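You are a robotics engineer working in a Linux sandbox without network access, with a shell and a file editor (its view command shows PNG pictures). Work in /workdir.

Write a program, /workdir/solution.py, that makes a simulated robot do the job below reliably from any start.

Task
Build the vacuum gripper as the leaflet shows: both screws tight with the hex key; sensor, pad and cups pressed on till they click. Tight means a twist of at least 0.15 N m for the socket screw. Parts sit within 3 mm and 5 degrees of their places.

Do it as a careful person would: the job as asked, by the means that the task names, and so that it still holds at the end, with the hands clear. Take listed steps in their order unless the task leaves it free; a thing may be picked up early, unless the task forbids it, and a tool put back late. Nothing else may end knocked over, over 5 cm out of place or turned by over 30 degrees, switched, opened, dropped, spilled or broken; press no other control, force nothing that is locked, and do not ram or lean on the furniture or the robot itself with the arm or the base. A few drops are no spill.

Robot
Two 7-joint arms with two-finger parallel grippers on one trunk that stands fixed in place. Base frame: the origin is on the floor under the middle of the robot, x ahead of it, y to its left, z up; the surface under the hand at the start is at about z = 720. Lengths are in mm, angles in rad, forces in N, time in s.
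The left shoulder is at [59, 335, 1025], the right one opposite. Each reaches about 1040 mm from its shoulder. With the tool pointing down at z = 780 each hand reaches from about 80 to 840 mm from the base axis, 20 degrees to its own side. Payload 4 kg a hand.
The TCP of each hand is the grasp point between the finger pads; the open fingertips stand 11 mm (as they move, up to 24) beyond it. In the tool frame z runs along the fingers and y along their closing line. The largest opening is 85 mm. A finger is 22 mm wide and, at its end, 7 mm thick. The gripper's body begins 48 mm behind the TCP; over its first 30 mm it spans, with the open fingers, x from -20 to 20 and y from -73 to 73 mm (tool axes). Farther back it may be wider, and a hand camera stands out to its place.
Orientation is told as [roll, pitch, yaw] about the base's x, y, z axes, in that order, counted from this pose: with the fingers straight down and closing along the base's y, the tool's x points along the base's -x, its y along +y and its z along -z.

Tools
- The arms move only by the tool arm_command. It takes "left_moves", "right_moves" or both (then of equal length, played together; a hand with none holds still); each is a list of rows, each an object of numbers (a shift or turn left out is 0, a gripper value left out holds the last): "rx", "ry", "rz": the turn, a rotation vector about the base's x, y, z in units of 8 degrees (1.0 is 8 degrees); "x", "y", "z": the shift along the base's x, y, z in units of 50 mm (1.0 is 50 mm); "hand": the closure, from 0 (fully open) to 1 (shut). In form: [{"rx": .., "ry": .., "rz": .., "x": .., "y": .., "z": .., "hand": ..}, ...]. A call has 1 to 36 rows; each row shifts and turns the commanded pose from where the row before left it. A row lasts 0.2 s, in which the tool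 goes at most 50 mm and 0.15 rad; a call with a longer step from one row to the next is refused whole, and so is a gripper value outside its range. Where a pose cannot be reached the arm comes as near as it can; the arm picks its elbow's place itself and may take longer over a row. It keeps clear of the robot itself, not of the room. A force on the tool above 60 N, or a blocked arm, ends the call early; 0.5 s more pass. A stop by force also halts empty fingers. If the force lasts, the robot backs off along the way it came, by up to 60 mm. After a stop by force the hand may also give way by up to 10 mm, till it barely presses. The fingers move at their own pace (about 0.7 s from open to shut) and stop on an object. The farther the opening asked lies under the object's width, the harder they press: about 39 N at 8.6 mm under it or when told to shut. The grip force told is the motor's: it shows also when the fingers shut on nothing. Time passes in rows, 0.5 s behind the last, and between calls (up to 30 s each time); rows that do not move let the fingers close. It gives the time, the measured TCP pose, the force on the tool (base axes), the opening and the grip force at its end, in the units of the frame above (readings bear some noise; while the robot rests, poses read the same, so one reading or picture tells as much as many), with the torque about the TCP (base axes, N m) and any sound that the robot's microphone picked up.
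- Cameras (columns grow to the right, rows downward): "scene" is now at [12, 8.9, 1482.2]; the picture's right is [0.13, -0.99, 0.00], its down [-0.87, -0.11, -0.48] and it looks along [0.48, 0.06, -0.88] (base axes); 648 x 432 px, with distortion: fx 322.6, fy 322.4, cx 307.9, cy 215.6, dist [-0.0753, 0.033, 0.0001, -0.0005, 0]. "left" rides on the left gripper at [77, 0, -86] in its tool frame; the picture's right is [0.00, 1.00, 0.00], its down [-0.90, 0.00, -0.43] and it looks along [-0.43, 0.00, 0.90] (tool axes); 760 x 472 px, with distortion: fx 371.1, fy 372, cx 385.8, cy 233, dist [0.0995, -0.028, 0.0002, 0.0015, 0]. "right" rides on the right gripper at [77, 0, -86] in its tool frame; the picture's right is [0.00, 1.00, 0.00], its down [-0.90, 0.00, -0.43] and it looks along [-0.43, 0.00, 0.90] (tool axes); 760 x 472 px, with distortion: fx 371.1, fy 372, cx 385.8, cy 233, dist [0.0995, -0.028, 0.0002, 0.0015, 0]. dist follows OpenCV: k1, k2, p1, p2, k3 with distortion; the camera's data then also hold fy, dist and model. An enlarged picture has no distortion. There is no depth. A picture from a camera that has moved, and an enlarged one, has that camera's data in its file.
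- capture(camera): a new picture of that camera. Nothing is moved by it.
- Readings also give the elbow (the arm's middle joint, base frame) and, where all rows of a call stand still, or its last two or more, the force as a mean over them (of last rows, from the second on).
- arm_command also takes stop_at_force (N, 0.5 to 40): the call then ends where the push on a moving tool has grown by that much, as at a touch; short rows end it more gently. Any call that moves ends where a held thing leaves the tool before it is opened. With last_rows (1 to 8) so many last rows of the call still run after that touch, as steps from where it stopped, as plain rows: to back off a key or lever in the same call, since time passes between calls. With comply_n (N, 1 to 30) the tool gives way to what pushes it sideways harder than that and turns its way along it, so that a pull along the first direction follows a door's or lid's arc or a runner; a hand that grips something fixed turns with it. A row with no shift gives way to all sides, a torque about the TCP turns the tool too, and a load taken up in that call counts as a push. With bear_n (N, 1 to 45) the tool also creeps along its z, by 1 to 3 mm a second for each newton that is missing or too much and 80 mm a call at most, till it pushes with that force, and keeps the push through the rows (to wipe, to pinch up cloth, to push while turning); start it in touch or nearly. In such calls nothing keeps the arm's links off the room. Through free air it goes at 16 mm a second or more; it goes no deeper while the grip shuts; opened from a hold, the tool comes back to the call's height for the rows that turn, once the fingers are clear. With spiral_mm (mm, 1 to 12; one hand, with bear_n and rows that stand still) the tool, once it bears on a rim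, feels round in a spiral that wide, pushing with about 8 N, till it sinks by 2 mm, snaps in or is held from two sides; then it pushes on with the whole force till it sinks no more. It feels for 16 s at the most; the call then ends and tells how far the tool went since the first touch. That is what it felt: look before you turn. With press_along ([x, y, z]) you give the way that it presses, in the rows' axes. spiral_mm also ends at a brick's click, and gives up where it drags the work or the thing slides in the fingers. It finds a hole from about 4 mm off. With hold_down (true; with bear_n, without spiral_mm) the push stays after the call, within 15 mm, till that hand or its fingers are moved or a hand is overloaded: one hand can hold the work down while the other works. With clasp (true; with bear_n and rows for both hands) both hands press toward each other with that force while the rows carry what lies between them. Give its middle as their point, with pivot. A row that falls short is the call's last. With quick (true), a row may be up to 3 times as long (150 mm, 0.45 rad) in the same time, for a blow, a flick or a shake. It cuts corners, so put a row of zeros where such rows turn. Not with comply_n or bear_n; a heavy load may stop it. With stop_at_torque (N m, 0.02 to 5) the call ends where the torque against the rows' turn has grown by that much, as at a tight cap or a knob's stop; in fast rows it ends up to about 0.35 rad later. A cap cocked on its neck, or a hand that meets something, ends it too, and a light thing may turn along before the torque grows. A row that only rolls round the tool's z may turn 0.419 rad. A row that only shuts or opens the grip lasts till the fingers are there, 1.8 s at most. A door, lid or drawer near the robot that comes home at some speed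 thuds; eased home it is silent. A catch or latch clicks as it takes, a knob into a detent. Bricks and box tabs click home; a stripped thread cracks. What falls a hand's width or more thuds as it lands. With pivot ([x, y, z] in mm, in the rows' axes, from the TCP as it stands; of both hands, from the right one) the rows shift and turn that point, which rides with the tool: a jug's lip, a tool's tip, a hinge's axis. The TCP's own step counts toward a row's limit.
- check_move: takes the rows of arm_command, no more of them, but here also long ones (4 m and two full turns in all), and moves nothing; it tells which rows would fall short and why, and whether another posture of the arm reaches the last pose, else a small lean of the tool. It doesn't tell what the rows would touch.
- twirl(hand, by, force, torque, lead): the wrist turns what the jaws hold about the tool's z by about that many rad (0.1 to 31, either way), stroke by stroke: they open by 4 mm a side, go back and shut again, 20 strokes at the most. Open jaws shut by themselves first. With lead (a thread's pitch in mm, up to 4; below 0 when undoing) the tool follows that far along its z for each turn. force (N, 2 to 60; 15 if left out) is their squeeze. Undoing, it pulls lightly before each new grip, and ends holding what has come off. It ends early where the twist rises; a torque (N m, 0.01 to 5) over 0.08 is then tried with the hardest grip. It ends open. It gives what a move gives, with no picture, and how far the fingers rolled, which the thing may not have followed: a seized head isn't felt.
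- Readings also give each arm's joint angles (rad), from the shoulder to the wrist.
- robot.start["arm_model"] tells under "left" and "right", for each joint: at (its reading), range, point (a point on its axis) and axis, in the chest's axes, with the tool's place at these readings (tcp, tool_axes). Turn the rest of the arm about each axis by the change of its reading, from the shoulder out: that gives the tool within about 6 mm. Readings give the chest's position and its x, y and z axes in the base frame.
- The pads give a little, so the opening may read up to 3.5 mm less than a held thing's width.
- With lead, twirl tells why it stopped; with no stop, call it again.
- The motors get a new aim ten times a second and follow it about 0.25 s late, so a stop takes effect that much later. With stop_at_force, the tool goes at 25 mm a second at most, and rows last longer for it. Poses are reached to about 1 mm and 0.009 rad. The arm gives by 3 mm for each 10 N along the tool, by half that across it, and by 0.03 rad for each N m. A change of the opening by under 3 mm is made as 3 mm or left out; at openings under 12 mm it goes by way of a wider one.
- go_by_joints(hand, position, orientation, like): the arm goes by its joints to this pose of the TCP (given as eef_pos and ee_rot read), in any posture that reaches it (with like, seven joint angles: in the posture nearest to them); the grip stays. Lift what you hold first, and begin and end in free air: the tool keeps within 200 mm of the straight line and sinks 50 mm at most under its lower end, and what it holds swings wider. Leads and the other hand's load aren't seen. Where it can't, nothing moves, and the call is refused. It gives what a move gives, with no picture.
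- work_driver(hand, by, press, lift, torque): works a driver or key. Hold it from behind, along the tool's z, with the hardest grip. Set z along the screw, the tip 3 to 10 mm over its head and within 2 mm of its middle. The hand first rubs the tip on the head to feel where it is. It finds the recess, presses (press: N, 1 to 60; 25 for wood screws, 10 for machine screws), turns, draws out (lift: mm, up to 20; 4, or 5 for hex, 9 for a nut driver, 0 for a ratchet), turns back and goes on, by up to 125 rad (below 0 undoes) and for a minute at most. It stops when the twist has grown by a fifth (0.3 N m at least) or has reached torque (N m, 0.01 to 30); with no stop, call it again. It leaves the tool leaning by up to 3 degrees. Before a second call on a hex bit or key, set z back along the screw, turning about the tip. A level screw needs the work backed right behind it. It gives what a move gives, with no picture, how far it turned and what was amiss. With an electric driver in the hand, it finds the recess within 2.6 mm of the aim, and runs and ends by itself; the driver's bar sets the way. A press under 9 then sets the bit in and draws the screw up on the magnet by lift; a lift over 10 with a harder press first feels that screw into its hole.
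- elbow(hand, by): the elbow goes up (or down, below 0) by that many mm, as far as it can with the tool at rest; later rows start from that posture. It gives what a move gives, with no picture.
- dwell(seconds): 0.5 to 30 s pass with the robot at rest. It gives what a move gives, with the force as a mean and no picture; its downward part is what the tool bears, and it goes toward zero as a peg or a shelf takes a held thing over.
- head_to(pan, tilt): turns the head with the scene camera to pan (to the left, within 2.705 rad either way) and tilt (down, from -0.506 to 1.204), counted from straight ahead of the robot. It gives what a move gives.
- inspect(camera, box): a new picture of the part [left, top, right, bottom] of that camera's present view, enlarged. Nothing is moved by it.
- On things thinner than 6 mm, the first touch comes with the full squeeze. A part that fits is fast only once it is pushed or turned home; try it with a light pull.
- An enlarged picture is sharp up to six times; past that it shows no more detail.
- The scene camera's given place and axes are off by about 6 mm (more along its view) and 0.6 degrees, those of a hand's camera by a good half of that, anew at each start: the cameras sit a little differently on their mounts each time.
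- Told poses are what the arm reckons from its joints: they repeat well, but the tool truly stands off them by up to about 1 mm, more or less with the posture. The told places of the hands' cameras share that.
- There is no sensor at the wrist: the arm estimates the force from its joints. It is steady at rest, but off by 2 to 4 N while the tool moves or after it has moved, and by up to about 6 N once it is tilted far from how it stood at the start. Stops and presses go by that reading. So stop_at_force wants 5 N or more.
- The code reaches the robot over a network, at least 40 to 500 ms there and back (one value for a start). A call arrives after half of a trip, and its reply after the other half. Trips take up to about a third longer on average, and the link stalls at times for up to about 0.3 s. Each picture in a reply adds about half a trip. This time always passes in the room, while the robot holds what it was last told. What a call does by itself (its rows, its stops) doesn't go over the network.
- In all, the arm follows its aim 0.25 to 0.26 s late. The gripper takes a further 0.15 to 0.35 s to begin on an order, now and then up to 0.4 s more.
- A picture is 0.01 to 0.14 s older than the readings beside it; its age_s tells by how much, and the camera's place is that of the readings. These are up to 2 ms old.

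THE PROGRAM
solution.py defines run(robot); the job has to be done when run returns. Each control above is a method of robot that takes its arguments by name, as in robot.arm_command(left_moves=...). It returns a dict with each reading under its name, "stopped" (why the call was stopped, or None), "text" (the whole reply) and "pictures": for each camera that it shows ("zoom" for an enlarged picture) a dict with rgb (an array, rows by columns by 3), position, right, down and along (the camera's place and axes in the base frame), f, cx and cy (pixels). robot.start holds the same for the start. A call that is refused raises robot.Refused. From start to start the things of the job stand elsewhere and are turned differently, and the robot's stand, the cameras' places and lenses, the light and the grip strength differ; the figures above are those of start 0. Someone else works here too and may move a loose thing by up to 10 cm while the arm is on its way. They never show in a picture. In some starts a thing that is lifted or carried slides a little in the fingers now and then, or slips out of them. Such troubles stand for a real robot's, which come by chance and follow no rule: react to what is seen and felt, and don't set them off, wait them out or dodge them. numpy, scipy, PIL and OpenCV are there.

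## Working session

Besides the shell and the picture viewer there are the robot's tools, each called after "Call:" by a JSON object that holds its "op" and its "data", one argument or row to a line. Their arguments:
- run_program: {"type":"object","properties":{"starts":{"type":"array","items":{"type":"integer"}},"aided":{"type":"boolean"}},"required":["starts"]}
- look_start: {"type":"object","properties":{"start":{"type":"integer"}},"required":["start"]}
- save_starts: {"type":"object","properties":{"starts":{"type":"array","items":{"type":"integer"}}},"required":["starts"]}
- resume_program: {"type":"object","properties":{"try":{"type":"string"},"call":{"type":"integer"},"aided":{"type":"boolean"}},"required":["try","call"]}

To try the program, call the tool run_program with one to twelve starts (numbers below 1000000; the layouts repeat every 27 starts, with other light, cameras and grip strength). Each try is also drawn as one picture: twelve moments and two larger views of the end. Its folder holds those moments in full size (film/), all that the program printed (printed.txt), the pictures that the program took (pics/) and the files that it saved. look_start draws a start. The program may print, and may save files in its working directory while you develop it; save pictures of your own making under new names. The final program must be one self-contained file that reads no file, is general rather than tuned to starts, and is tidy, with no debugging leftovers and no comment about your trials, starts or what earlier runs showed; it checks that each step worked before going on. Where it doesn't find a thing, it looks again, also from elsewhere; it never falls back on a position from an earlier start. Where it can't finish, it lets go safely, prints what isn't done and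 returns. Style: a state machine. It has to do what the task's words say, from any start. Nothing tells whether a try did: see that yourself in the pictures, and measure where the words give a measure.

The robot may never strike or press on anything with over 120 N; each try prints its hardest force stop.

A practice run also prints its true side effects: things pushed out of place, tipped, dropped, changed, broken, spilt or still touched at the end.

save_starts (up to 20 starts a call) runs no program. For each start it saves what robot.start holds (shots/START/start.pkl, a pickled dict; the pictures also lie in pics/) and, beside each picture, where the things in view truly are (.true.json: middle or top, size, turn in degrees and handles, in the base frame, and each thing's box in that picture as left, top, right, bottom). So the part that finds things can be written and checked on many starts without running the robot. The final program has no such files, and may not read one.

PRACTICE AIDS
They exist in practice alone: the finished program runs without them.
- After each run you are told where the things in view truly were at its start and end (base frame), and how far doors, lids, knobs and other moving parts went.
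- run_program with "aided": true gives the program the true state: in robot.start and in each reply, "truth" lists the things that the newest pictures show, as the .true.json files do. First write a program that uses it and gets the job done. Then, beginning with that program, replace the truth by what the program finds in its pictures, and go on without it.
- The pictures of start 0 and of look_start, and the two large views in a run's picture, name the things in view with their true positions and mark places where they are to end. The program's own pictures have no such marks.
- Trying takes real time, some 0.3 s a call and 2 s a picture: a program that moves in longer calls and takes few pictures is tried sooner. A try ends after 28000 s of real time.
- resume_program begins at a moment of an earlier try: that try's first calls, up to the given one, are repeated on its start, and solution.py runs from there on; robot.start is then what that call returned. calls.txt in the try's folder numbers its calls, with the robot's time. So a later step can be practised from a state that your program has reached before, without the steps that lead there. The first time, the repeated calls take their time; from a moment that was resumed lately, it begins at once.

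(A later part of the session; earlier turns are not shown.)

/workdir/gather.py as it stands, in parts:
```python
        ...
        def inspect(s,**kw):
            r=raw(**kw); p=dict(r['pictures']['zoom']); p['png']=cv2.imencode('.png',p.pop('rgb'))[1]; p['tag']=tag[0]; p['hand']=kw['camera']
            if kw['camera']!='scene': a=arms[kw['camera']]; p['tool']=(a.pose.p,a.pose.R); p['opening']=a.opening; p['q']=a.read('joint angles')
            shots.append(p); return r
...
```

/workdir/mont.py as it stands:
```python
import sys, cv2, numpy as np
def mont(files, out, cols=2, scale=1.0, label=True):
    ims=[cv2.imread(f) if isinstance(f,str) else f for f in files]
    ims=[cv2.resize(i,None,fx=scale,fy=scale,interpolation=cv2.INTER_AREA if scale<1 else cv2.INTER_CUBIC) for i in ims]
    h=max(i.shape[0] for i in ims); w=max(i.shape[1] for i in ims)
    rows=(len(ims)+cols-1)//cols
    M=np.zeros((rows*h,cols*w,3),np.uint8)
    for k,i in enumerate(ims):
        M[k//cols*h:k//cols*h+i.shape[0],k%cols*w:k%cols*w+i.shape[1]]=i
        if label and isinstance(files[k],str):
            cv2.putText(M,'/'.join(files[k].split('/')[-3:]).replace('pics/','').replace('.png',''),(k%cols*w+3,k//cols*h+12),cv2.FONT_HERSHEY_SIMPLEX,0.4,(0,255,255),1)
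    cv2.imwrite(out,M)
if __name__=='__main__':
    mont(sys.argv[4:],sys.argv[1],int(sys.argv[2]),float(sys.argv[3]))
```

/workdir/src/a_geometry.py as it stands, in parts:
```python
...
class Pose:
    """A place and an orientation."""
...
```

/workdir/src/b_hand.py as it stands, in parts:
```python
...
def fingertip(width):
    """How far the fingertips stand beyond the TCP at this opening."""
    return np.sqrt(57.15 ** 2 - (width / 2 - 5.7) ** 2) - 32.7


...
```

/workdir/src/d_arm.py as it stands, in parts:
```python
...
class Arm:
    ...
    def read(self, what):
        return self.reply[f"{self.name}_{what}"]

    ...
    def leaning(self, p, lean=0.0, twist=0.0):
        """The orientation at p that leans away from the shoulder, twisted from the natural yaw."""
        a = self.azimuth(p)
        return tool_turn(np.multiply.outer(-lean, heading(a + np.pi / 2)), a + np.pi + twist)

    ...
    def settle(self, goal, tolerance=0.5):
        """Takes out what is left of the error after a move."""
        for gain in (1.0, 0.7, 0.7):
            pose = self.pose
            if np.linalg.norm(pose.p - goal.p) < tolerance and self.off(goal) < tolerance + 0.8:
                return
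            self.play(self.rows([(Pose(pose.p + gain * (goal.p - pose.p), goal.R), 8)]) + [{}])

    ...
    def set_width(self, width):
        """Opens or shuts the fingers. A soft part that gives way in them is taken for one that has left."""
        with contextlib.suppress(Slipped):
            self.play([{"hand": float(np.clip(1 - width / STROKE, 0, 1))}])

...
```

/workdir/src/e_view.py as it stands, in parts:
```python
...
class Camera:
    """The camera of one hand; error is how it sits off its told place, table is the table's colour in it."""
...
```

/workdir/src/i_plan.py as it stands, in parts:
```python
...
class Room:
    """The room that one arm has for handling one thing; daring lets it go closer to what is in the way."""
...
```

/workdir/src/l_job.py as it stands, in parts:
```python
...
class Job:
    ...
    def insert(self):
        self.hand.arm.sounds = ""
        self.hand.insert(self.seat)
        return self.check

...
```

```bash
cd /workdir && for k in spring collar; do python3 t20.py $k '016' | sed -E 's/_ +/_/; s/ +/ /g; s/t1[0-9][0-9]\([-0-9.,]*\) //' | cut -c1-110 | paste - - | column -t -s$'\t'; done; for k in sensor pad gasket plate; do python3 t20.py $k '016' | sed -E 's/ +/ /g' | cut -c1-150; done
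```

```text
016_10 655 R(0,-53) t136(0.2,0.2,0.0) (0.1,0.0,0.2) m0.86 z0.8 tilt0 OK t180(-0.1,-1.0,-0.7)
016_11 474 L(0,-53) t136(-0.5,0.2,0.2) (0.4,-0.1,0.6) m0.84 z0.2 tilt0 OK t180(0.1,0.4,-0.6)
016_2 474 R(0,-53) t135(0.0,0.4,0.8) (-0.5,0.6,0.1) m0.82 z1. tilt0 OK t180(-0.2,-0.4,-0.4)
016_3 562 L(0,-53) t135(-0.1,0.0,-0.4) (-0.1,-0.2,4.8)* W m0.84 z0.5 tilt0 OK t174(0.3,-0.8,-0.1)
016_5 436 L(0,-53) t135(0.7,0.5,-0.4) (0.1,0.1,0.2) m1.00 z1.8 tilt0 OK t180(-0.5,0.0,-0.7)
016_6 555 R(0,-53) t144(0.0,0.3,-0.2) (-0.3,-0.5,9.9)* W m0.00 z0.3 tilt90 NO m0.00 z0.7 tilt90 NO m0.00 z-1.9 tilt90 NO !53) does not sit right
016_6 610 R(0,-53) t126(-0.8,0.0,-0.4) (0.3,-0.3,0.0) m0.80 z1.4 tilt0 OK t180(0.5,-0.8,0.0)
016_7 455 R(0,-53) t145(0.6,0.1,-0.8) (0.4,0.4,10.8)* W t146(0.7,0.4,-0.7) (0.5,0.4,0.5) m0.79 z0.8 tilt0 OK t180(0.1,0.0,0.0)
016_9 899 L(0,-53) t136(-0.3,-0.7,0.1) (-0.3,0.3,-0.2) m0.82 z0.6 tilt0 OK t174(0.5,-0.3,-0.2)
016_10 703 L t180(-0.3,0.4,-0.6) (0.0,-0.1,0.2) m0.59 z0.7 tilt0 OK t180(0.2,0.1,-0.2)
016_11 519 R t171(0.5,-0.1,-0.2) (-0.2,-0.7,0.1) m0.96 z0.5 tilt0 OK t180(0.2,0.6,-0.3)
016_2 515 L t180(0.4,-0.3,-0.4) (-0.2,-0.1,0.3)* m0.68 z0.9 tilt0 OK t180(0.4,0.7,-0.2)
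016_3 607 L t126(0.2,-0.4,0.2) (-0.1,0.2,0.0) m0.95 z0.3 tilt0 OK t180(0.6,0.1,0.0)
016_5 526 L t180(0.7,0.8,-0.2) (0.1,0.1,0.4)* m0.68 z0.7 tilt0 OK t180(-0.4,-0.3,-0.1)
016_6 655 R t180(0.3,-0.2,0.4) (0.2,-0.4,0.1) m0.92 z0.7 tilt0 OK t180(0.1,-0.9,0.0)
016_7 511 L t172(0.0,0.0,-0.7) (0.2,-0.3,0.3) m0.94 z0.9 tilt0 OK t180(0.3,-0.1,0.0)
016_9 942 L t171(0.0,0.1,0.0) (0.3,-0.3,0.5) m0.94 z0.9 tilt0 OK t177(0.6,-0.2,-0.1)
016_0 265 R t178(-0.3,0.8,-0.4) (0.6,0.2,0.2) m0.87 z0. tilt0 OK
016_10 236 R t177(-0.7,0.4,-0.1) (0.0,-0.4,0.7) m0.86 z0.5 tilt0 OK
016_11 250 R t179(0.3,0.2,0.1) (0.1,0.1,-0.3) m0.79 z0.5 tilt0 OK
016_12 248 R t178(0.1,0.1,0.6) (0.1,-0.4,-0.1) m0.90 z0.7 tilt0 OK
016_2 244 R t180(-0.1,0.0,0.3) (0.1,-0.3,-0.4) m0.82 z0.1 tilt0 OK
016_3 250 R t178(-0.7,0.6,0.0) (0.0,0.1,-0.8) m0.90 z0.8 tilt0 OK
016_4 277 R t179(0.1,-0.1,0.4) (0.1,0.1,-0.6) m0.75 z0.3 tilt0 OK
016_5 261 R t180(-0.1,0.0,0.4) (0.4,-0.6,-0.3) m0.80 z0.1 tilt0 OK
016_6 251 R t178(-0.8,-0.1,-0.6) (0.8,-0.1,0.8) m0.79 z0.5 tilt0 OK
016_7 236 R t178(0.5,0.0,0.0) (0.4,-0.2,0.8) m0.74 z-0. tilt0 OK
016_8 243 R t179(0.0,0.0,0.8) (0.8,-0.1,0.5) m0.85 z0.3 tilt0 OK
016_9 260 R t178(-0.4,0.3,-0.5) (0.3,-0.2,-0.3) m0.88 z0.1 tilt0 OK
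016_0 309 R t180(-0.9,-0.1,0.0) (-0.4,0.5,0.2) m0.65 z0.2 tilt0 OK
016_10 277 R t179(-0.3,-0.8,0.3) (0.5,0.3,0.2) m0.73 z0.4 tilt0 OK
016_11 271 L t173(1.0,-0.3,0.9) (0.1,0.1,0.6) m0.58 z0.7 tilt0 OK
016_12 267 R t179(0.2,0.2,-0.6) (-0.1,0.2,0.7) m0.75 z1.2 tilt0 OK
016_2 262 R !ed further on the part
016_2 291 R t180(-0.2,-1.0,-0.7) (0.1,0.2,0.2) m0.75 z0.8 tilt0 OK
016_3 294 R t179(-0.6,-0.9,0.3) (0.5,-0.2,-0.1) m0.69 z0.5 tilt0 OK
016_4 326 R t180(0.3,0.2,0.8) (0.2,0.0,0.1) m0.75 z0.7 tilt0 OK
016_5 283 R t180(0.1,0.1,-0.2) (0.1,0.4,0.1) m0.75 z0.6 tilt0 OK
016_6 295 R t180(-0.2,-0.1,0.2) (0.0,0.2,0.6) m0.70 z1.1 tilt0 OK
016_7 298 R t180(-0.2,-0.4,-1.1) (-0.1,-0.3,-0.7) m0.68 z-0.2 tilt0 OK
016_8 263 R t180(0.7,0.2,0.3) (0.5,-0.5,0.3) m0.74 z0.4 tilt0 OK
016_9 325 R t180(-0.2,0.8,-0.2) (0.0,0.6,0.2) m0.78 z0.3 tilt0 OKbash: column: command not found
bash: column: command not found
```

```bash
cd /workdir && for k in spring collar cup; do echo $k; python3 t20.py $k '016' | sed -E 's/016_//; s/ +/ /g; s/t(1[0-9][0-9])\([-0-9.,]*\) /t\1 /g; s/\([-0-9.]*,[-0-9.]*,([-0-9.]*\.[0-9])\)/\1/g; s/tilt0 //g; s/ t1[0-9][0-9].?[-0-9.]*$//' | cut -c1-100 | paste -d'|' - - - ; done
```

```text
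spring
10 739 R(50,50) t171 t171 m0.89 z0.6 OK|10 762 R(50,-50) t179 t17924.6* W m0.78 z1.1 OK|10 783 L(-50,50) t180 t180 m0.84 z-0.2 OK
10 806 L(-50,-50) t151 t151 m0.76 z0.6 OK|11 564 R(50,50) t163 t163 m0.85 z-0.6 OK|11 585 R(50,-50) t180 t180 m0.92 z-0.5 OK
11 603 L(-50,50) t179 t179 m0.85 z-0.8 OK|11 625 L(-50,-50) !ed further on the part|11 678 L(-50,-50) t136 t13623.0* W m0.27 z0.4 OK
2 564 L(50,50) t172 t172 m0.74 z0.4 OK|2 586 R(50,-50) t180 t180 m0.82 z-0.1 OK|2 608 L(-50,50) t179 t179 m0.82 z-0.2 OK
2 630 L(-50,-50) t163 t163 m0.78 z-0.6 OK|3 651 L(50,50) t180 t180 m0.86 z0.3 OK|3 671 R(50,-50) t180 t180 m0.76 z0.9 OK
3 692 L(-50,50) t179 t179 m0.78 z0.7 OK|3 715 L(-50,-50) t179 t179 m0.93 z-0.2 OK|5 569 L(50,50) t171 t171 m0.84 z-0.1 OK
5 590 L(50,-50) t179 t179 m0.81 z-0.5 OK|5 609 L(-50,50) t180 t180 m0.89 z0.1 OK|5 627 L(-50,-50) t179 t179 m0.83 z0.1 OK
6 699 L(50,50) t162 t162 m0.94 z-0.6 OK|6 721 R(50,-50) t163 t1636.3* m0.93 z-0.3 OK|6 742 L(-50,50) t180 t180 m0.88 z-0.7 OK
6 762 L(-50,-50) t152 t152 m0.97 z0. OK|7 545 L(50,50) t171 t171 m0.79 z-0.2 OK|7 565 R(50,-50) t178 t178 m0.76 z-0.2 OK
7 588 R(-50,50) t180 t180 m0.83 z0. OK|7 611 L(-50,-50) t179 t179 m0.83 z-0.1 OK|9 986 L(50,50) t170 t170 m0.93 z-0.7 OK
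9 1007 R(50,-50) t179 t179 m0.90 z-0.3 OK|9 1030 R(-50,50) t171 t171 m0.87 z-0.8 OK|9 1081 L(-50,-50) t163 t1631.8* m0.74 z1. OK
collar
10 826 L(50,50) t180 t180 m0.94 z-0.9 OK|10 847 R(50,-50) t179 t179 m0.92 z-0.6 OK|10 868 R(-50,50) t179 t179 m0.95 z-0.7 OK
10 890 L(-50,-50) t180 t180 m0.93 z-1.5 OK|11 705 R(50,50) t170 t170 m0.99 z-0.5 OK|11 728 R(50,-50) t179 t179 m0.93 z-0.8 OK
11 750 L(-50,50) t180 t180 m0.97 z-1.6 OK|11 772 L(-50,-50) t171 t171 m0.49 z-1.5 OK|2 651 L(50,50) t180 t180 m0.94 z-1.1 OK
2 674 R(50,-50) t179 t179 m0.97 z-0.8 OK|2 695 R(-50,50) t179 t179 m0.94 z-0.7 OK|2 715 R(-50,-50) t180 t180 m0.97 z-0.9 OK
3 736 L(50,50) t151 t151 m0.98 z-0.2 OK|3 760 R(50,-50) t180 t180 m0.96 z-0.7 OK|3 781 L(-50,50) t152 t152 m1.00 z-0.3 OK
3 803 L(-50,-50) t179 t179 m0.97 z-1. OK|5 645 L(50,50) t180 t180 m0.94 z-0.8 OK|5 669 R(50,-50) t180 t180 m0.97 z-0.7 OK
5 693 L(-50,50) t180 t180 m0.94 z-1.4 OK|5 715 L(-50,-50) t180 t180 m0.94 z-0.6 OK|6 783 R(50,50) t180 t180 m0.92 z-0.4 OK
6 803 R(50,-50) t179 t17912.3* W m0.99 z-0.4 OK|6 826 R(-50,50) t180 t180 m0.94 z-1.6 OK|6 846 R(-50,-50) t180 t180 m0.93 z-1.3 OK
7 635 R(50,50) t180 t180 m0.97 z-0.4 OK|7 655 R(50,-50) t180 t180 m0.94 z-0.7 OK|7 676 L(-50,50) t180 t180 m1.00 z-0.7 OK
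7 700 R(-50,-50) t179 t179 m0.94 z-0.9 OK|9 1102 L(50,50) t171 t171 m0.99 z-0.4 OK|9 1124 R(50,-50) t180 t180 m0.97 z-0.5 OK
9 1145 R(-50,50) t180 t180 m0.93 z-0.9 OK|9 1169 L(-50,-50) t180 t180 m0.96 z-0.9 OK|
cup
10 910 L(50,50) t179 2.7 W m0.89 z0.3 tilt180 OK|10 956 L(50,-50) ! longer in the fingers|10 982 R(50,-50) t163 7.5* W t162 0.4 m0.74 z0.6 tilt180 OK
10 1066 R(-50,50) t163 8.2* W !ed further on the part|10 1121 L(-50,50) ! longer in the fingers|10 1151 R(-50,50) t162 8.4* W m0.00 z-0. tilt81 NO m0.01 z1.9 tilt81 NO m0.00 z1.1 tilt81 NO !50) do
11 794 R(50,50) t170 -0.1 m0.91 z1.3 OK|11 838 R(50,-50) t171 -0.2 m0.88 z0.6 OK|11 886 R(-50,50) t180 1.7 m0.89 z0.3 OK
11 932 L(-50,-50) t171 0.1 m0.92 z0.6 OK|2 733 L(50,50) t170 0.9 m0.92 z0.3 OK|2 774 R(50,-50) t180 -0.3 m0.90 z0.9 OK
2 812 L(-50,50) t180 1.3 m0.90 z0.2 OK|2 855 R(-50,-50) ! longer in the fingers|2 1011 L(-50,-50) t165 6.0* W !ed further on the part
2 1078 R(-50,-50) t163 7.1* W m0.00 z0.4 NO m0.00 z-1.1 NO m0.00 z0.8 NO !50) does not sit right|2 1137 R(-50,-50) t135 0.7 m0.88 z1.4 OK|3 825 R(50,50) t171 0.4 m0.88 z0.4 OK
3 871 R(50,-50) t179 0.6 m0.91 z0.9 OK|3 915 R(-50,50) t179 0.0* m0.92 z0.9 OK|3 995 R(-50,-50) t171 0.3 m0.88 z1.2 OK
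5 736 L(50,50) t171 0.0 m0.88 z0.5 OK|5 779 L(50,-50) t180 -0.2 m0.91 z0.8 OK|5 829 L(-50,50) t171 -0.1 m0.89 z0.7 OK
5 875 R(-50,-50) !: there is no free way|5 899 L(-50,-50) t179 -0.3* m0.86 z1. OK|6 869 R(50,50) t170 -0.2 m0.92 z0.4 OK
6 916 R(50,-50) t180 -0.3 m0.88 z0.8 OK|6 962 R(-50,50) t176 0.1 m0.92 z0.2 OK|6 1006 R(-50,-50) t180 0.2 m0.87 z0.3 OK
7 724 L(50,50) t179 3.5* W m0.88 z0.6 OK|7 768 R(50,-50) t176 7.2* W m0.31 z-2.2 tilt31 NO m0.21 z1.1 tilt31 NO m0.17 z-1. tilt31 NO !50) doe|7 806 R(50,-50) t171 0.2 m0.89 z0.6 OK
7 848 L(-50,50) t180 1.3* m0.90 z0.7 OK|7 885 L(-50,-50) t180 1.0* m0.92 z0.9 OK|9 1190 L(50,50) t170 0.9 m0.93 z0.6 OK
9 1233 R(50,-50) t170 -0.5 m0.90 z0.8 OK|9 1303 L(-50,50) t180 0.0 m0.89 z0.3 OK|9 1347 L(-50,-50) t161 3.1* W m0.80 z0.4 OK
```

```bash
cd /workdir
./lg 016_start5 462 526 200 | grep -E "refit|pick [LR]|PRINT|recognise" | cut -c1-170 | head -14;  ./lg 016_start5 860 890 200 | grep -E "pick [LR]|PRINT|hover|feel" | cut -c1-200 | head; ./lg 016_start10 285 304 200 | grep -E "pick [LR]|PRINT|hover|feel" | cut -c1-200 | head;  ./lg 016_start10 1300 1314 200 | cut -c1-200 | head -12
```

```text
 474 1282.5 pick L pad[546.6 252.1 739.5] (left at <546.6 252.1 726.0 t0@0 y171> tool <546.6 252.1 763.2 t180@0 y-9> w52 way1)
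 477 1289.2 refit pad 0.27 moved [-0.6 -0.2 -0.1] turned0.0 err[ 0. -1.1 0.4] tilt0
 477 1289.2 PRINT pick: the pad is not where it was
 483 1296.6 recognise pad [v480 v483] [546.6 252.1 739.5] -> <546.5 252.0 726.0 t0@-55 y0> 1.10
 483 1296.6 pick L pad[546.5 252. 739.5] (left at <546.5 252.0 726.0 t0@0 y170> tool <546.5 252.0 763.2 t180@0 y-10> w52 way1)
 486 1300.7 refit pad 0.12 moved [-0.2 -0. -0.2] turned0.0 err[ 0.3 -1.1 0.3] tilt0
 486 1300.7 PRINT pick: the pad is not where it was
 492 1308.0 recognise pad [v489 v492] [546.5 252. 739.5] -> <546.5 252.1 726.0 t0@-68 y-0> 1.09
 492 1308.0 pick L pad[546.5 252.1 739.5] (left at <546.5 252.1 726.0 t0@0 y172> tool <546.5 252.1 763.2 t180@0 y-8> w52 way1)
 495 1312.2 refit pad 0.15 moved [-0.5 -0.2 -0.1] turned0.0 err[ 0. -1.2 0.4] tilt0
 495 1312.2 PRINT pick: the pad is not where it was
 501 1319.8 recognise pad [v498 v501] [546.5 252.1 739.5] -> <546.5 252.0 726.0 t0@-56 y0> 1.09
 501 1319.8 pick L pad[546.5 252. 739.5] (left at <546.5 252.0 726.0 t0@0 y169> tool <546.5 252.0 763.2 t180@0 y-11> w52 way1)
 504 1324.1 refit pad 0.27 moved [-0.3 -0.2 -0.2] turned0.0 err[ 0.1 -1.2 0.3] tilt0
 863 1879.9 pick R cup[460.5 311.3 728.8] (right at <469.7 311.2 727.3 t81@180 y180> tool <442.9 311.4 748.4 t135@-0 y-0> w20 way1)
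 869 1895.0 feel right <443.1 311.7 748.5 t135@-0 y-0> step=5 -> -0.49 at[443.2 310.9 747.9] F[-0.4 5. 2.7] op29.1 
 875 1903.7 hover R [[<545.5 19.1 804.6 t0@138 y0> 0.00]] 27.70
 875 1903.7 !! hover Trouble there is no free way
 875 1903.7 PRINT insert: there is no free way
 876 1905.3 hover R list50 35
 881 1916.1 feel right <401.1 -85.2 751.7 t144@-165 y15> step=5 -> -0.76 at[401.2 -85.6 750.9] F[-0.9 1.7 1.5] op17.9 
 890 1930.4 pick L cup[385.5 -89.4 729.4] (left at <385.5 -89.4 720.0 t0@0 y126> tool <385.5 -89.4 752.6 t180@0 y-54> w20 way1)
 286 444.8 feel right <594.9 20.5 803.0 t179@-127 y60> step=3 -> 0.14 at[595.4 20.8 803.2] F[ 0.1 0.5 -1.5] op18.0 
 290 448.0 pick L screw[ 496.6 -242.8 731.1] (left at <511.1 -245.2 728.3 t79@171 y116> tool <472.4 -243.4 752.7 t127@-1 y-30> w13 way1)
 295 463.6 feel left <471.9 -243.4 752.3 t126@-1 y-31> step=5 -> -0.33 at[ 473.2 -243.3 753.4] F[ 2.8 -0.6 1.2] op22.4 
 300 469.6 hover L [[<615.6 20.6 763.5 t0@0 y0> 0.00] [<615.6 20.6 767.0 t0@0 y0> 0.40] [<615.6 20.6 770.0 t0@0 y0> 0.80]] 35.70
 300 469.6 !! hover Trouble there is no free way
 300 469.6 PRINT insert: there is no free way
 301 470.8 hover L list48 35
1301 2688.7 recognise cup [v1298 v1301] [ 411.9 -102.3 729.4] -> <412.4 -102.7 738.7 t180@162 y-0> 1.00
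1301 2688.7 locate R cup [ 411.9 -102.3 729.4] -> <412.4 -102.7 738.7 t180@162 y-0> err[-102.6 -112.7 0.4] tilt81 
1301 2688.7 choose 
1301 2688.7 plan [left right] cup[ 412.4 -102.7 729.4] [[<544.9 70.7 804.9 t0@142 y0> 0.00]] -> [16.89 (left at <412.4 -102.7 738.7 t180@162 y42> tool <401.6 -112.4 744.8 t126@42 y42> w20 way1) (left 
1301 2688.7 plan [left right] cup[411.3 271.8 729.4] [[<544.9 70.7 804.9 t0@142 y0> 0.00]] -> [16.39 (right at <411.3 271.8 738.7 t180@145 y130> tool <420.7 260.7 744.8 t126@130 y130> w20 way1) (right
1301 2688.7 pick 
1301 2688.7 pick R cup[411.3 271.8 729.4] (right at <411.3 271.8 738.7 t180@145 y130> tool <420.7 260.7 744.8 t126@130 y130> w20 way1)
1303 2696.6 . elbow {'hand': 'right', 'by': 200} [444.1 233.8 770.1] F [-1.9 -0.1 -1.5]
1305 2697.6 refit cup 0.95 moved [ 1.2 -0.9 -0.1] turned0.0 err[ 0.5 -1.1 0.3] tilt180
1306 2700.1 feel right <421.8 259.8 744.8 t126@130 y130> step=5 -> 0.20 at[421.8 259.6 744.9] F[ 0.5 0.1 -1.1] op28.8 
1306 2700.1 settle right <421.8 259.8 744.8 t126@130 y130> 0.70 -> None off[-0. -0.2 0.1] 
1307 2701.3 set_width right 16 -> None op15.9 gf17.8 F[ 0.2 0. -1.3] 
```

```bash
cd /workdir; grep -n -B7 "PRINT pick: something" runs/016_start6/log.txt | grep -E "pick [LR]|refit|feel" | sed -E 's/ +/ /g' | cut -c1-220; grep -n -B12 "PRINT pick: the fingers did not" runs/016_start9/log.txt | grep -E "pick [LR]|refit|feel|set_width" | sed -E 's/ +/ /g' | cut -c1-220; ls runs/016_start5 | grep -E "^o04[6-9].*pad" | tr '\n' ' '
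```

```text
378- 352 644.8 refit screw 0.81 moved [ 0.6 2.3 -0. ] turned1.2 err[-0.1 0.2 0.3] tilt81
380- 353 646.7 feel right <675.9 -240.3 749.7 t163@-84 y-22> step=5 -> 36.50 at[ 675. -232.3 785.3] F[0.5 0.5 0.4] op21.6 
1403-1043 2859.7 pick L spring[449.8 325.1 728. ] (left at <449.8 325.1 720.0 t0@0 y176> tool <453.1 324.9 748.7 t171@176 y-4> w14 way1)
1406-1047 2865.3 refit spring 0.81 moved [-0.1 0.1 -0.2] turned0.0 err[-0.3 0.2 -0.2] tilt0
1407-1048 2868.1 feel left <453.0 325.0 748.5 t171@176 y-4> step=5 -> -0.52 at[452.9 325.1 748. ] F[ 0.9 -1.6 2. ] op22.7 
1409-1049 2869.5 set_width left 5.00 -> None op5.7 gf0.0 F[ 1.4 -0.6 2.1] 
1410-1051 2871.8 set_width left 23.00 -> None op22.7 gf0.1 F[ 1.5 -0.6 2.1] 
o0477_pad.jpg o0483_find_pad.jpg o0486_pad.jpg o0492_find_pad.jpg o0495_pad.jpg 
```

```bash
cd /workdir; cat solution.py; cp solution.py wrapper.py; cat > exp_cup.py <<'E'
import numpy as np, pickle, prog as P
def run(robot):
    arm=P.Arm(robot,'left'); out=open('exp.txt','w'); cam=P.Camera(arm)
    P.Arm(robot,'right').go([(P.Arm(robot,'right').parking,45)])
    def call(tool,**k):
        try: arm.call(tool,**k); return ''
        except P.Slipped: return 'ALARM '
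    def rows(r): return call('arm_command',left_moves=r)
    def rd(): return f"{arm.opening}/{arm.read('grip_force')} "
    hand=lambda w:{'hand':1-w/85}
    def cups():
        T=robot.capture(camera='left').get('truth') or []
        return [t for t in T if t['name']=='suction cup' and t['tilt']<5 and t['centre'][1]>50]
    p=np.array([520.,200,950]); arm.go([(P.Pose(p,arm.leaning(p)),45)])
    first=[t for t in robot.start['truth'] if t['name']=='suction cup' and t['tilt']<5 and t['centre'][1]>0]
    C=cups() or first
    if not C: return
    at=np.array(C[0]['centre'],float)
    V={'A':[[hand(16)]],'B':[[hand(23)],[hand(19.5)],[hand(16)]],'C':[[hand(0)]],'D':[[hand(12)]],'E':[[hand(w) for w in np.linspace(27,16,9)]],'F':[[hand(18.5)]]}
    for rep in range(5):
        for name,calls in V.items():
            R=arm.leaning(at,0.1); tool=P.Pose(at+5*P.UP-R[:,2]*(P.fingertip(20)-6),R)
            arm.go([(tool+P.UP*45,40)],29); arm.go([(tool,12)]); arm.settle(tool,0.7)
            s=name+' '
            for c in calls: s+=rows(c)
            s+=rd(); s+=call('dwell',seconds=0.5)+rd()
            s+=rows([{'z':0.25}]*3+[{'x':0.5},{'x':-0.5},{}])+rd(); s+=call('dwell',seconds=0.5)+rd()
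            if rep==0:
                v=robot.inspect(camera='left',box=[310,200,460,293]); 
            try: arm.go([(tool+P.UP*0.3,12)])
            except P.Slipped: s+='ALARM2 '; arm.go([(tool+P.UP*0.3,12)])
            arm.set_width(29); arm.go([(tool+P.UP*45,25)])
            C=cups(); near=[t for t in C if np.linalg.norm(t['centre']-at)<3]
            s+='ok' if near else 'LOST'
            out.write(s+'\n'); out.flush()
            if not near:
                if not C:
                    arm.go([(P.Pose(p,arm.leaning(p)),45)]); C=cups()
                if not C: return
                near=C
            at=np.array(near[0]['centre'],float)
E
cat > solution.py <<'E'
import sys
sys.path.insert(0,'/workdir')
def run(robot):
    import exp_cup
    exp_cup.run(robot)
E
```

```text
import sys
sys.path.insert(0,'/workdir')
import dev
def run(robot): dev.run(robot)
```

Call:
{"op": "run_program", "data": {
  "starts": [10,3,9,7],
  "aided": true
}}

```text
start 10: the program ran to its end; ended at 42 s after 32 calls; force stops 0; side effects: none; picture: runs/017_start10/film.png
truly, at the start (base frame, mm): flange gasket middle [525.0, -180.0, 736.0], turned -90.0 degrees; gripper plate middle [646.0, -265.0, 746.0], turned -86.0 degrees; stem spring middle [734.0, 298.0, 728.0], turned -80.0 degrees; guide collar middle [549.0, 282.0, 731.0], turned 15.0 degrees; stem spring middle [823.0, 211.0, 728.0], turned 39.0 degrees; guide collar middle [697.0, 109.0, 725.0], turned 118.0 degrees; stem spring middle [521.0, -57.0, 728.0], turned 11.0 degrees; guide collar middle [497.0, 0.0, 725.0], turned 166.0 degrees; stem spring middle [583.0, -135.0, 734.0], turned -65.0 degrees; guide collar middle [489.0, 81.0, 725.0], turned -7.0 degrees; lifting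 pad middle [659.0, 430.0, 733.0], turned 1.0 degrees; cell sensor middle [693.0, 42.0, 728.0], turned 69.0 degrees; socket screw middle [587.0, -32.0, 733.0], turned 135.0 degrees; socket screw middle [497.0, -244.0, 731.0], turned -129.0 degrees; suction cup middle [433.0, 251.0, 729.0], turned -10.0 degrees; suction cup middle [505.0, 28.0, 729.0], turned 62.0 degrees
truly, at the end (base frame, mm): flange gasket middle [525.0, -180.0, 736.0], turned -90.0 degrees; gripper plate middle [646.0, -265.0, 746.0], turned -86.0 degrees; guide collar middle [549.0, 282.0, 731.0], turned 15.0 degrees; stem spring middle [823.0, 211.0, 728.0], turned 39.0 degrees; guide collar middle [697.0, 109.0, 725.0], turned 118.0 degrees; stem spring middle [521.0, -57.0, 728.0], turned 11.0 degrees; guide collar middle [497.0, 0.0, 725.0], turned 166.0 degrees; stem spring middle [583.0, -135.0, 734.0], turned -65.0 degrees; guide collar middle [489.0, 81.0, 725.0], turned -7.0 degrees; lifting pad middle [659.0, 430.0, 733.0], turned 1.0 degrees; cell sensor middle [693.0, 42.0, 728.0], turned 69.0 degrees; socket screw middle [587.0, -32.0, 733.0], turned 135.0 degrees; socket screw middle [497.0, -244.0, 731.0], turned -129.0 degrees; suction cup middle [433.0, 268.0, 729.0], turned -3.0 degrees; suction cup middle [505.0, 28.0, 729.0], turned 62.0 degrees; suction cup middle [466.0, 230.0, 729.0], turned -61.0 degrees

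start 3: the program ran to its end; ended at 465 s after 344 calls; force stops 0; side effects: none; picture: runs/017_start3/film.png
truly, at the start (base frame, mm): flange gasket middle [525.0, -280.0, 736.0], turned -90.0 degrees; gripper plate middle [625.0, -223.0, 750.0], turned 32.0 degrees; stem spring middle [582.0, 91.0, 734.0], turned -19.0 degrees; guide collar middle [712.0, 44.0, 728.0], turned -92.0 degrees; stem spring middle [568.0, 279.0, 728.0], turned -35.0 degrees; guide collar middle [641.0, 30.0, 729.0], turned -177.0 degrees; stem spring middle [506.0, -20.0, 728.0], turned -177.0 degrees; guide collar middle [493.0, -133.0, 725.0], turned -109.0 degrees; stem spring middle [549.0, 126.0, 734.0], turned 153.0 degrees; guide collar middle [587.0, 157.0, 731.0], turned -162.0 degrees; lifting pad middle [723.0, 210.0, 737.0], turned -88.0 degrees; cell sensor middle [484.0, 18.0, 728.0], turned -176.0 degrees; socket screw middle [654.0, -512.0, 725.0], turned -10.0 degrees; socket screw middle [489.0, -370.0, 725.0], turned 172.0 degrees; suction cup middle [373.0, 52.0, 729.0], turned -155.0 degrees; suction cup middle [529.0, 83.0, 735.0], turned 46.0 degrees
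truly, at the end (base frame, mm): flange gasket middle [525.0, -280.0, 736.0], turned -90.0 degrees; gripper plate middle [625.0, -223.0, 750.0], turned 32.0 degrees; stem spring middle [582.0, 91.0, 734.0], turned -19.0 degrees; guide collar middle [712.0, 44.0, 728.0], turned -92.0 degrees; stem spring middle [568.0, 279.0, 728.0], turned -35.0 degrees; guide collar middle [641.0, 30.0, 729.0], turned -177.0 degrees; stem spring middle [506.0, -20.0, 728.0], turned -177.0 degrees; guide collar middle [493.0, -133.0, 725.0], turned -109.0 degrees; stem spring middle [549.0, 126.0, 734.0], turned 153.0 degrees; guide collar middle [587.0, 157.0, 731.0], turned -162.0 degrees; lifting pad middle [723.0, 210.0, 737.0], turned -88.0 degrees; cell sensor middle [484.0, 18.0, 728.0], turned -176.0 degrees; socket screw middle [654.0, -512.0, 725.0], turned -10.0 degrees; socket screw middle [489.0, -370.0, 725.0], turned 172.0 degrees; suction cup middle [367.0, 50.0, 729.0], turned -151.0 degrees; suction cup middle [526.0, 73.0, 735.0], turned 48.0 degrees

start 9: the program ran to its end; ended at 132 s after 110 calls; force stops 0; side effects: none; picture: runs/017_start9/film.png
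truly, at the start (base frame, mm): flange gasket middle [572.0, -228.0, 736.0], turned -95.0 degrees; gripper plate middle [700.0, -145.0, 748.0], turned 179.0 degrees; stem spring middle [694.0, 18.0, 736.0], turned 105.0 degrees; guide collar middle [565.0, -19.0, 725.0], turned -7.0 degrees; stem spring middle [535.0, 32.0, 728.0], turned 128.0 degrees; guide collar middle [558.0, -127.0, 725.0], turned 83.0 degrees; stem spring middle [450.0, 325.0, 728.0], turned 89.0 degrees; guide collar middle [746.0, 86.0, 731.0], turned 112.0 degrees; stem spring middle [706.0, 181.0, 734.0], turned 29.0 degrees; guide collar middle [642.0, 185.0, 731.0], turned 141.0 degrees; lifting pad middle [641.0, 360.0, 733.0], turned -65.0 degrees; cell sensor middle [637.0, 121.0, 734.0], turned -21.0 degrees; socket screw middle [608.0, -191.0, 731.0], turned -109.0 degrees; socket screw middle [567.0, -379.0, 725.0], turned -109.0 degrees; suction cup middle [596.0, -66.0, 737.0], turned -103.0 degrees; suction cup middle [810.0, 252.0, 729.0], turned -80.0 degrees
truly, at the end (base frame, mm): flange gasket middle [572.0, -228.0, 736.0], turned -95.0 degrees; gripper plate middle [700.0, -145.0, 748.0], turned 179.0 degrees; stem spring middle [694.0, 18.0, 736.0], turned 105.0 degrees; guide collar middle [565.0, -19.0, 725.0], turned -7.0 degrees; stem spring middle [535.0, 32.0, 728.0], turned 128.0 degrees; guide collar middle [558.0, -127.0, 725.0], turned 83.0 degrees; stem spring middle [450.0, 325.0, 728.0], turned 89.0 degrees; guide collar middle [746.0, 86.0, 731.0], turned 112.0 degrees; stem spring middle [706.0, 181.0, 734.0], turned 29.0 degrees; guide collar middle [642.0, 185.0, 731.0], turned 141.0 degrees; lifting pad middle [641.0, 360.0, 733.0], turned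 -65.0 degrees; cell sensor middle [637.0, 121.0, 734.0], turned -21.0 degrees; socket screw middle [608.0, -191.0, 731.0], turned -109.0 degrees; socket screw middle [567.0, -379.0, 725.0], turned -109.0 degrees; suction cup middle [596.0, -66.0, 737.0], turned -103.0 degrees; suction cup middle [822.0, 272.0, 729.0], turned 21.0 degrees

start 7: the program ran to its end; ended at 28 s after 16 calls; force stops 0; side effects: none; picture: runs/017_start7/film.png
truly, at the start (base frame, mm): flange gasket middle [544.0, -239.0, 736.0], turned -93.0 degrees; gripper plate middle [679.0, -345.0, 745.0], turned 119.0 degrees; stem spring middle [394.0, -106.0, 728.0], turned 137.0 degrees; guide collar middle [687.0, -78.0, 725.0], turned 150.0 degrees; stem spring middle [511.0, -14.0, 728.0], turned 162.0 degrees; guide collar middle [487.0, -150.0, 725.0], turned 30.0 degrees; stem spring middle [682.0, 0.0, 728.0], turned -78.0 degrees; guide collar middle [548.0, -51.0, 733.0], turned 94.0 degrees; stem spring middle [539.0, 134.0, 734.0], turned 122.0 degrees; guide collar middle [647.0, 215.0, 731.0], turned 35.0 degrees; lifting pad middle [799.0, 280.0, 733.0], turned -150.0 degrees; cell sensor middle [428.0, 34.0, 728.0], turned 125.0 degrees; socket screw middle [631.0, -127.0, 725.0], turned 14.0 degrees; socket screw middle [574.0, -108.0, 725.0], turned 81.0 degrees; suction cup middle [474.0, -46.0, 729.0], turned -1.0 degrees; suction cup middle [504.0, 27.0, 729.0], turned 149.0 degrees
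truly, at the end (base frame, mm): flange gasket middle [544.0, -239.0, 736.0], turned -93.0 degrees; gripper plate middle [679.0, -345.0, 745.0], turned 119.0 degrees; stem spring middle [394.0, -106.0, 728.0], turned 137.0 degrees; guide collar middle [687.0, -78.0, 725.0], turned 150.0 degrees; stem spring middle [511.0, -14.0, 728.0], turned 162.0 degrees; guide collar middle [487.0, -150.0, 725.0], turned 30.0 degrees; guide collar middle [548.0, -51.0, 733.0], turned 94.0 degrees; stem spring middle [539.0, 134.0, 734.0], turned 122.0 degrees; guide collar middle [647.0, 215.0, 731.0], turned 35.0 degrees; cell sensor middle [428.0, 34.0, 728.0], turned 125.0 degrees; socket screw middle [631.0, -127.0, 725.0], turned 14.0 degrees; socket screw middle [574.0, -108.0, 725.0], turned 81.0 degrees; suction cup middle [474.0, -46.0, 729.0], turned -1.0 degrees; suction cup middle [504.0, 26.0, 729.0], turned 148.0 degrees; suction cup middle [647.0, 157.0, 735.0], turned 92.0 degrees; suction cup middle [728.0, 356.0, 729.0], turned -115.0 degrees
```

```bash
cd /workdir; for s in 3 9 10 7; do echo == $s; sort -s -k1,1 runs/017_start$s/exp.txt; done
```

```text
== 3
A 17.5/4.1 17.5/3.6 17.5/4.1 17.5/3.4 ok
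A 15.5/25.8 16.8/9.1 17.5/3.5 17.5/3.7 ok
A 17.5/3.4 18.2/3.7 17.5/3.5 17.5/3.4 ok
A 17.5/3.3 17.5/3.7 17.5/3.4 17.5/3.3 ok
A 17.5/4.0 17.5/3.2 17.5/3.6 17.5/3.6 ok
B 17.2/4.4 17.2/5.1 17.2/4.6 17.2/4.1 ok
B 14.5/22.2 17.2/6.7 17.2/5.4 17.2/5.1 ok
B ALARM 24.1/1.5 17.5/3.7 17.5/3.5 17.5/3.4 ok
B ALARM 19.1/8.0 17.2/4.4 17.2/5.0 17.2/4.9 ok
B ALARM 18.5/8.2 17.5/4.3 17.5/3.2 17.5/3.8 ok
C 13.5/33.8 13.5/33.5 13.5/33.7 13.5/34.1 ok
C 13.5/33.4 13.5/33.7 13.5/33.4 13.5/34.0 ok
C 13.5/33.8 13.5/33.8 13.5/33.5 13.5/33.4 LOST
C 13.5/34.2 13.5/33.4 13.5/33.7 13.5/33.8 ok
C 13.5/33.5 13.5/33.5 13.5/34.1 13.5/33.5 ok
D 15.5/12.4 15.5/11.6 15.5/11.5 15.5/11.8 ok
D 15.2/12.6 15.2/13.0 15.2/13.1 15.2/12.8 ok
D 15.2/13.7 15.2/13.4 15.2/14.0 15.2/13.2 ok
D 14.9/13.7 15.2/11.5 15.2/11.7 15.2/11.8 ok
D 15.2/11.6 15.2/12.3 15.2/12.0 15.2/11.9 ok
E 17.2/4.8 17.2/4.4 17.2/4.3 17.2/4.4 ok
E 17.2/4.6 17.2/4.6 17.2/5.1 17.2/5.2 ok
E 17.2/4.6 17.2/4.8 17.2/4.9 17.2/5.1 ok
E ALARM 19.1/9.1 17.2/4.7 17.2/4.3 17.2/4.0 ok
E ALARM 19.1/0.2 25.7/0.0 15.8/0.1 15.8/0.0 ok
F 19.1/1.5 19.1/1.1 19.1/0.9 19.1/1.3 ok
F 19.1/1.8 19.1/1.2 19.1/1.0 19.1/1.1 ok
F 19.1/1.2 19.1/1.7 19.1/1.3 19.1/1.2 ok
F 19.1/1.4 19.1/1.3 19.1/0.9 19.1/0.9 ok
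F 16.5/20.5 19.5/0.5 ALARM 19.1/1.1 19.1/1.0 ok
== 9
A 17.3/6.1 17.3/5.6 17.3/5.8 17.3/6.1 ok
A 17.6/4.3 17.6/4.4 17.6/4.5 17.6/4.3 ok
B 14.3/28.5 17.3/6.8 17.3/6.0 17.3/5.6 ok
B ALARM 19.2/1.0 17.6/0.4 15.7/0.0 15.7/0.0 LOST
C 13.5/40.4 13.5/40.8 13.5/41.1 13.5/41.3 ok
D 15.1/14.4 15.1/13.9 15.1/14.7 15.1/14.4 ok
E 17.3/4.6 17.3/5.5 17.3/5.3 17.3/5.2 ok
F 19.2/1.6 19.2/1.7 19.2/1.5 19.2/1.2 ok
== 10
A 17.6/5.2 17.6/5.7 17.6/4.8 17.6/5.2 ok
B ALARM 19.6/7.8 15.2/0.2 15.9/0.0 15.9/0.1 LOST
== 7
A 17.6/3.1 17.6/3.5 17.6/3.2 17.6/4.0 LOST
```

```bash
cd /workdir; ls runs/017_start3/pics | grep zoom | grep png | head; python3 mont.py v/a.png 3 0.6 $(ls runs/017_start3/pics/*zoom*.png | head -6)
```

```text
013_zoom.png
030_zoom.png
045_zoom.png
058_zoom.png
073_zoom.png
087_zoom.png
```

View /workdir/v/a.png

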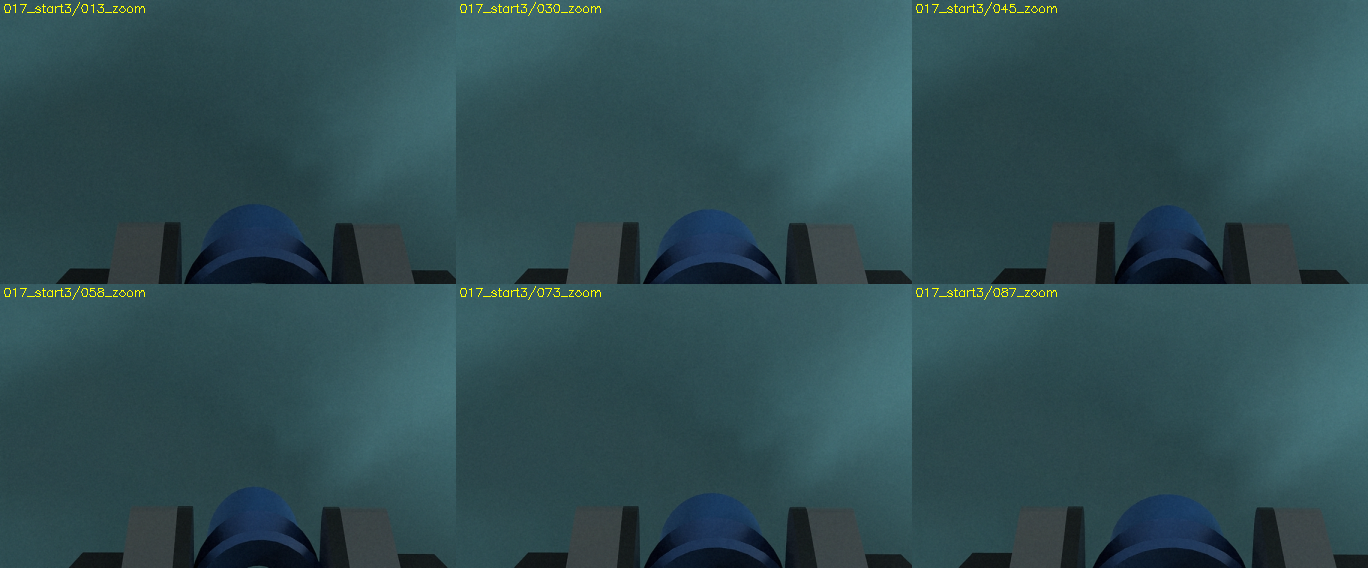

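```bash
cd /workdir; for s in 11 5 9 7 2; do awk '/ insert [LR] cup/{on=1; printf "\n%s: ",$1} /choose|check/{on=0} on&&/feel/{match($0,/-> [-0-9.]+/); a=substr($0,RSTART+3,RLENGTH-3); printf "%s(%s) ",$NF,a}' runs/016_start$s/log.txt; done; grep -n "refit cup" runs/016_start11/log.txt | sed -E 's/ +/ /g' | cut -c1-130 | head -12
```

```text
794: op18.0(-0.84) op20.4(-0.12) 
838: op20.4(-0.24) op20.4(-0.22) 
886: op20.8(-0.31) op20.8(1.71) 
932: op20.4(-0.84) op20.4(0.06) 
736: op17.6(-0.11) op19.9(0.01) 
779: op17.9(-0.79) op20.4(-0.20) 
829: op17.6(-0.25) op19.9(-0.06) 
875: op17.9(-0.76) 
899: op20.4(-0.19) op20.4(-0.26) 
1190: op20.8(-0.41) op20.8(0.89) 
1233: op18.1(0.47) op20.5(-0.52) 
1303: op20.5(0.84) op20.8(-0.02) 
1347: op20.5(-0.58) op20.5(3.12) 
724: op20.5(0.12) op20.5(3.48) 
768: op17.6(-0.12) op17.6(7.15) 
806: op20.5(-0.58) op20.5(0.23) 
848: op17.6(-0.22) op20.5(1.34) 
885: op20.8(0.25) op20.8(1.04) 
733: op20.4(0.11) op20.7(0.95) 
774: op17.9(0.84) op19.9(-0.33) 
812: op20.4(-0.04) op20.7(1.29) 
855: 
1011: op20.7(1.52) op20.7(6.04) 
1078: op20.4(0.52) op20.7(7.14) 
1137: op20.7(-0.25) op20.7(0.64) 982: 789 1564.4 refit cup 0.90 moved [-0. 0.1 0.2] turned0.0 err[-0.8 -0.6 0.6] tilt0
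993: 797 1575.8 refit cup 0.58 moved [ 0.4 0.2 -0.3] turned0.9 err[-1.2 -0.3 -0.2] tilt2
1006: 807 1586.1 refit cup 0.91 moved [-0.7 -0.3 1.3] turned0.5 err[-0.6 -0.6 0.6] tilt0
1027: 833 1616.2 refit cup 0.96 moved [-0. 0.2 0.3] turned0.0 err[ -8.7 -136. -83.4] tilt0
1038: 841 1629.9 refit cup 0.62 moved [-0.5 0.1 0.2] turned0.2 err[ 0.8 -98.7 29.7] tilt0
1051: 851 1640.0 refit cup 0.88 moved [-0.3 -0.1 0.6] turned0.5 err[ 1.2 -99.6 1.5] tilt0
1072: 879 1669.7 refit cup 0.93 moved [ 0.1 -0.1 0.2] turned0.0 err[-0.7 -0.5 0.5] tilt0
1083: 889 1683.5 refit cup 0.51 moved [-0.3 -0.2 0.2] turned0.2 err[ 0.2 -0.3 0.6] tilt1
1084: 889 1683.5 refit cup 0.53 moved [-0.7 -0.3 -0.9] turned1.2 err[-0.5 -0.6 -0.3] tilt1
1085: 889 1683.5 refit cup 0.53 moved [-0.7 -0.3 -0.6] turned2.2 err[-0.3 -0.5 -0.1] tilt1
1086: 889 1683.5 refit cup 0.57 moved [-0.4 -0.1 -1.1] turned0.2 err[-0.5 -0.5 -0.2] tilt1
1087: 889 1683.5 refit cup 0.54 moved [-0.4 -0.2 -1.1] turned4.2 err[-0.5 -0.6 -0.2] tilt1
```

```bash
cd /workdir; ls runs/016_start3/pics | head -5; ls runs/016_start3/pics | wc -l; ls runs/016_start3/p0412.pkl; cat runs/016_start3/calls.txt | sed -n 410,414p | cut -c1-150; grep -h -E "pick R key|refit key|measure_key" runs/016_start3/log.txt | sed -E 's/ +/ /g' | head -4 | cut -c1-200
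```

```text
000_left.json
000_left.png
000_right.json
000_right.png
000_scene.json
406
runs/016_start3/p0412.pkl
410 763.8 s arm_command
411 765.1 s dwell
412 765.4 s inspect
413 765.8 s inspect
414 768.8 s arm_command
 402 746.3 pick R key[ 574.4 -500.6 777.3] (right at <574.1 -500.7 724.3 t0@4 y0> tool <574.6 -500.6 818.7 t180@-176 y0> w16 way1)
 405 752.4 refit key 0.56 moved [-0.4 0.6 -0.1] turned0.4 
 413 765.1 refit key 0.70 moved [ 0. -0.1 -0. ] turned0.5 
 413 765.1 measure_key R -> None <0.4 -0.3 94.5 t180@82 y0> 
```

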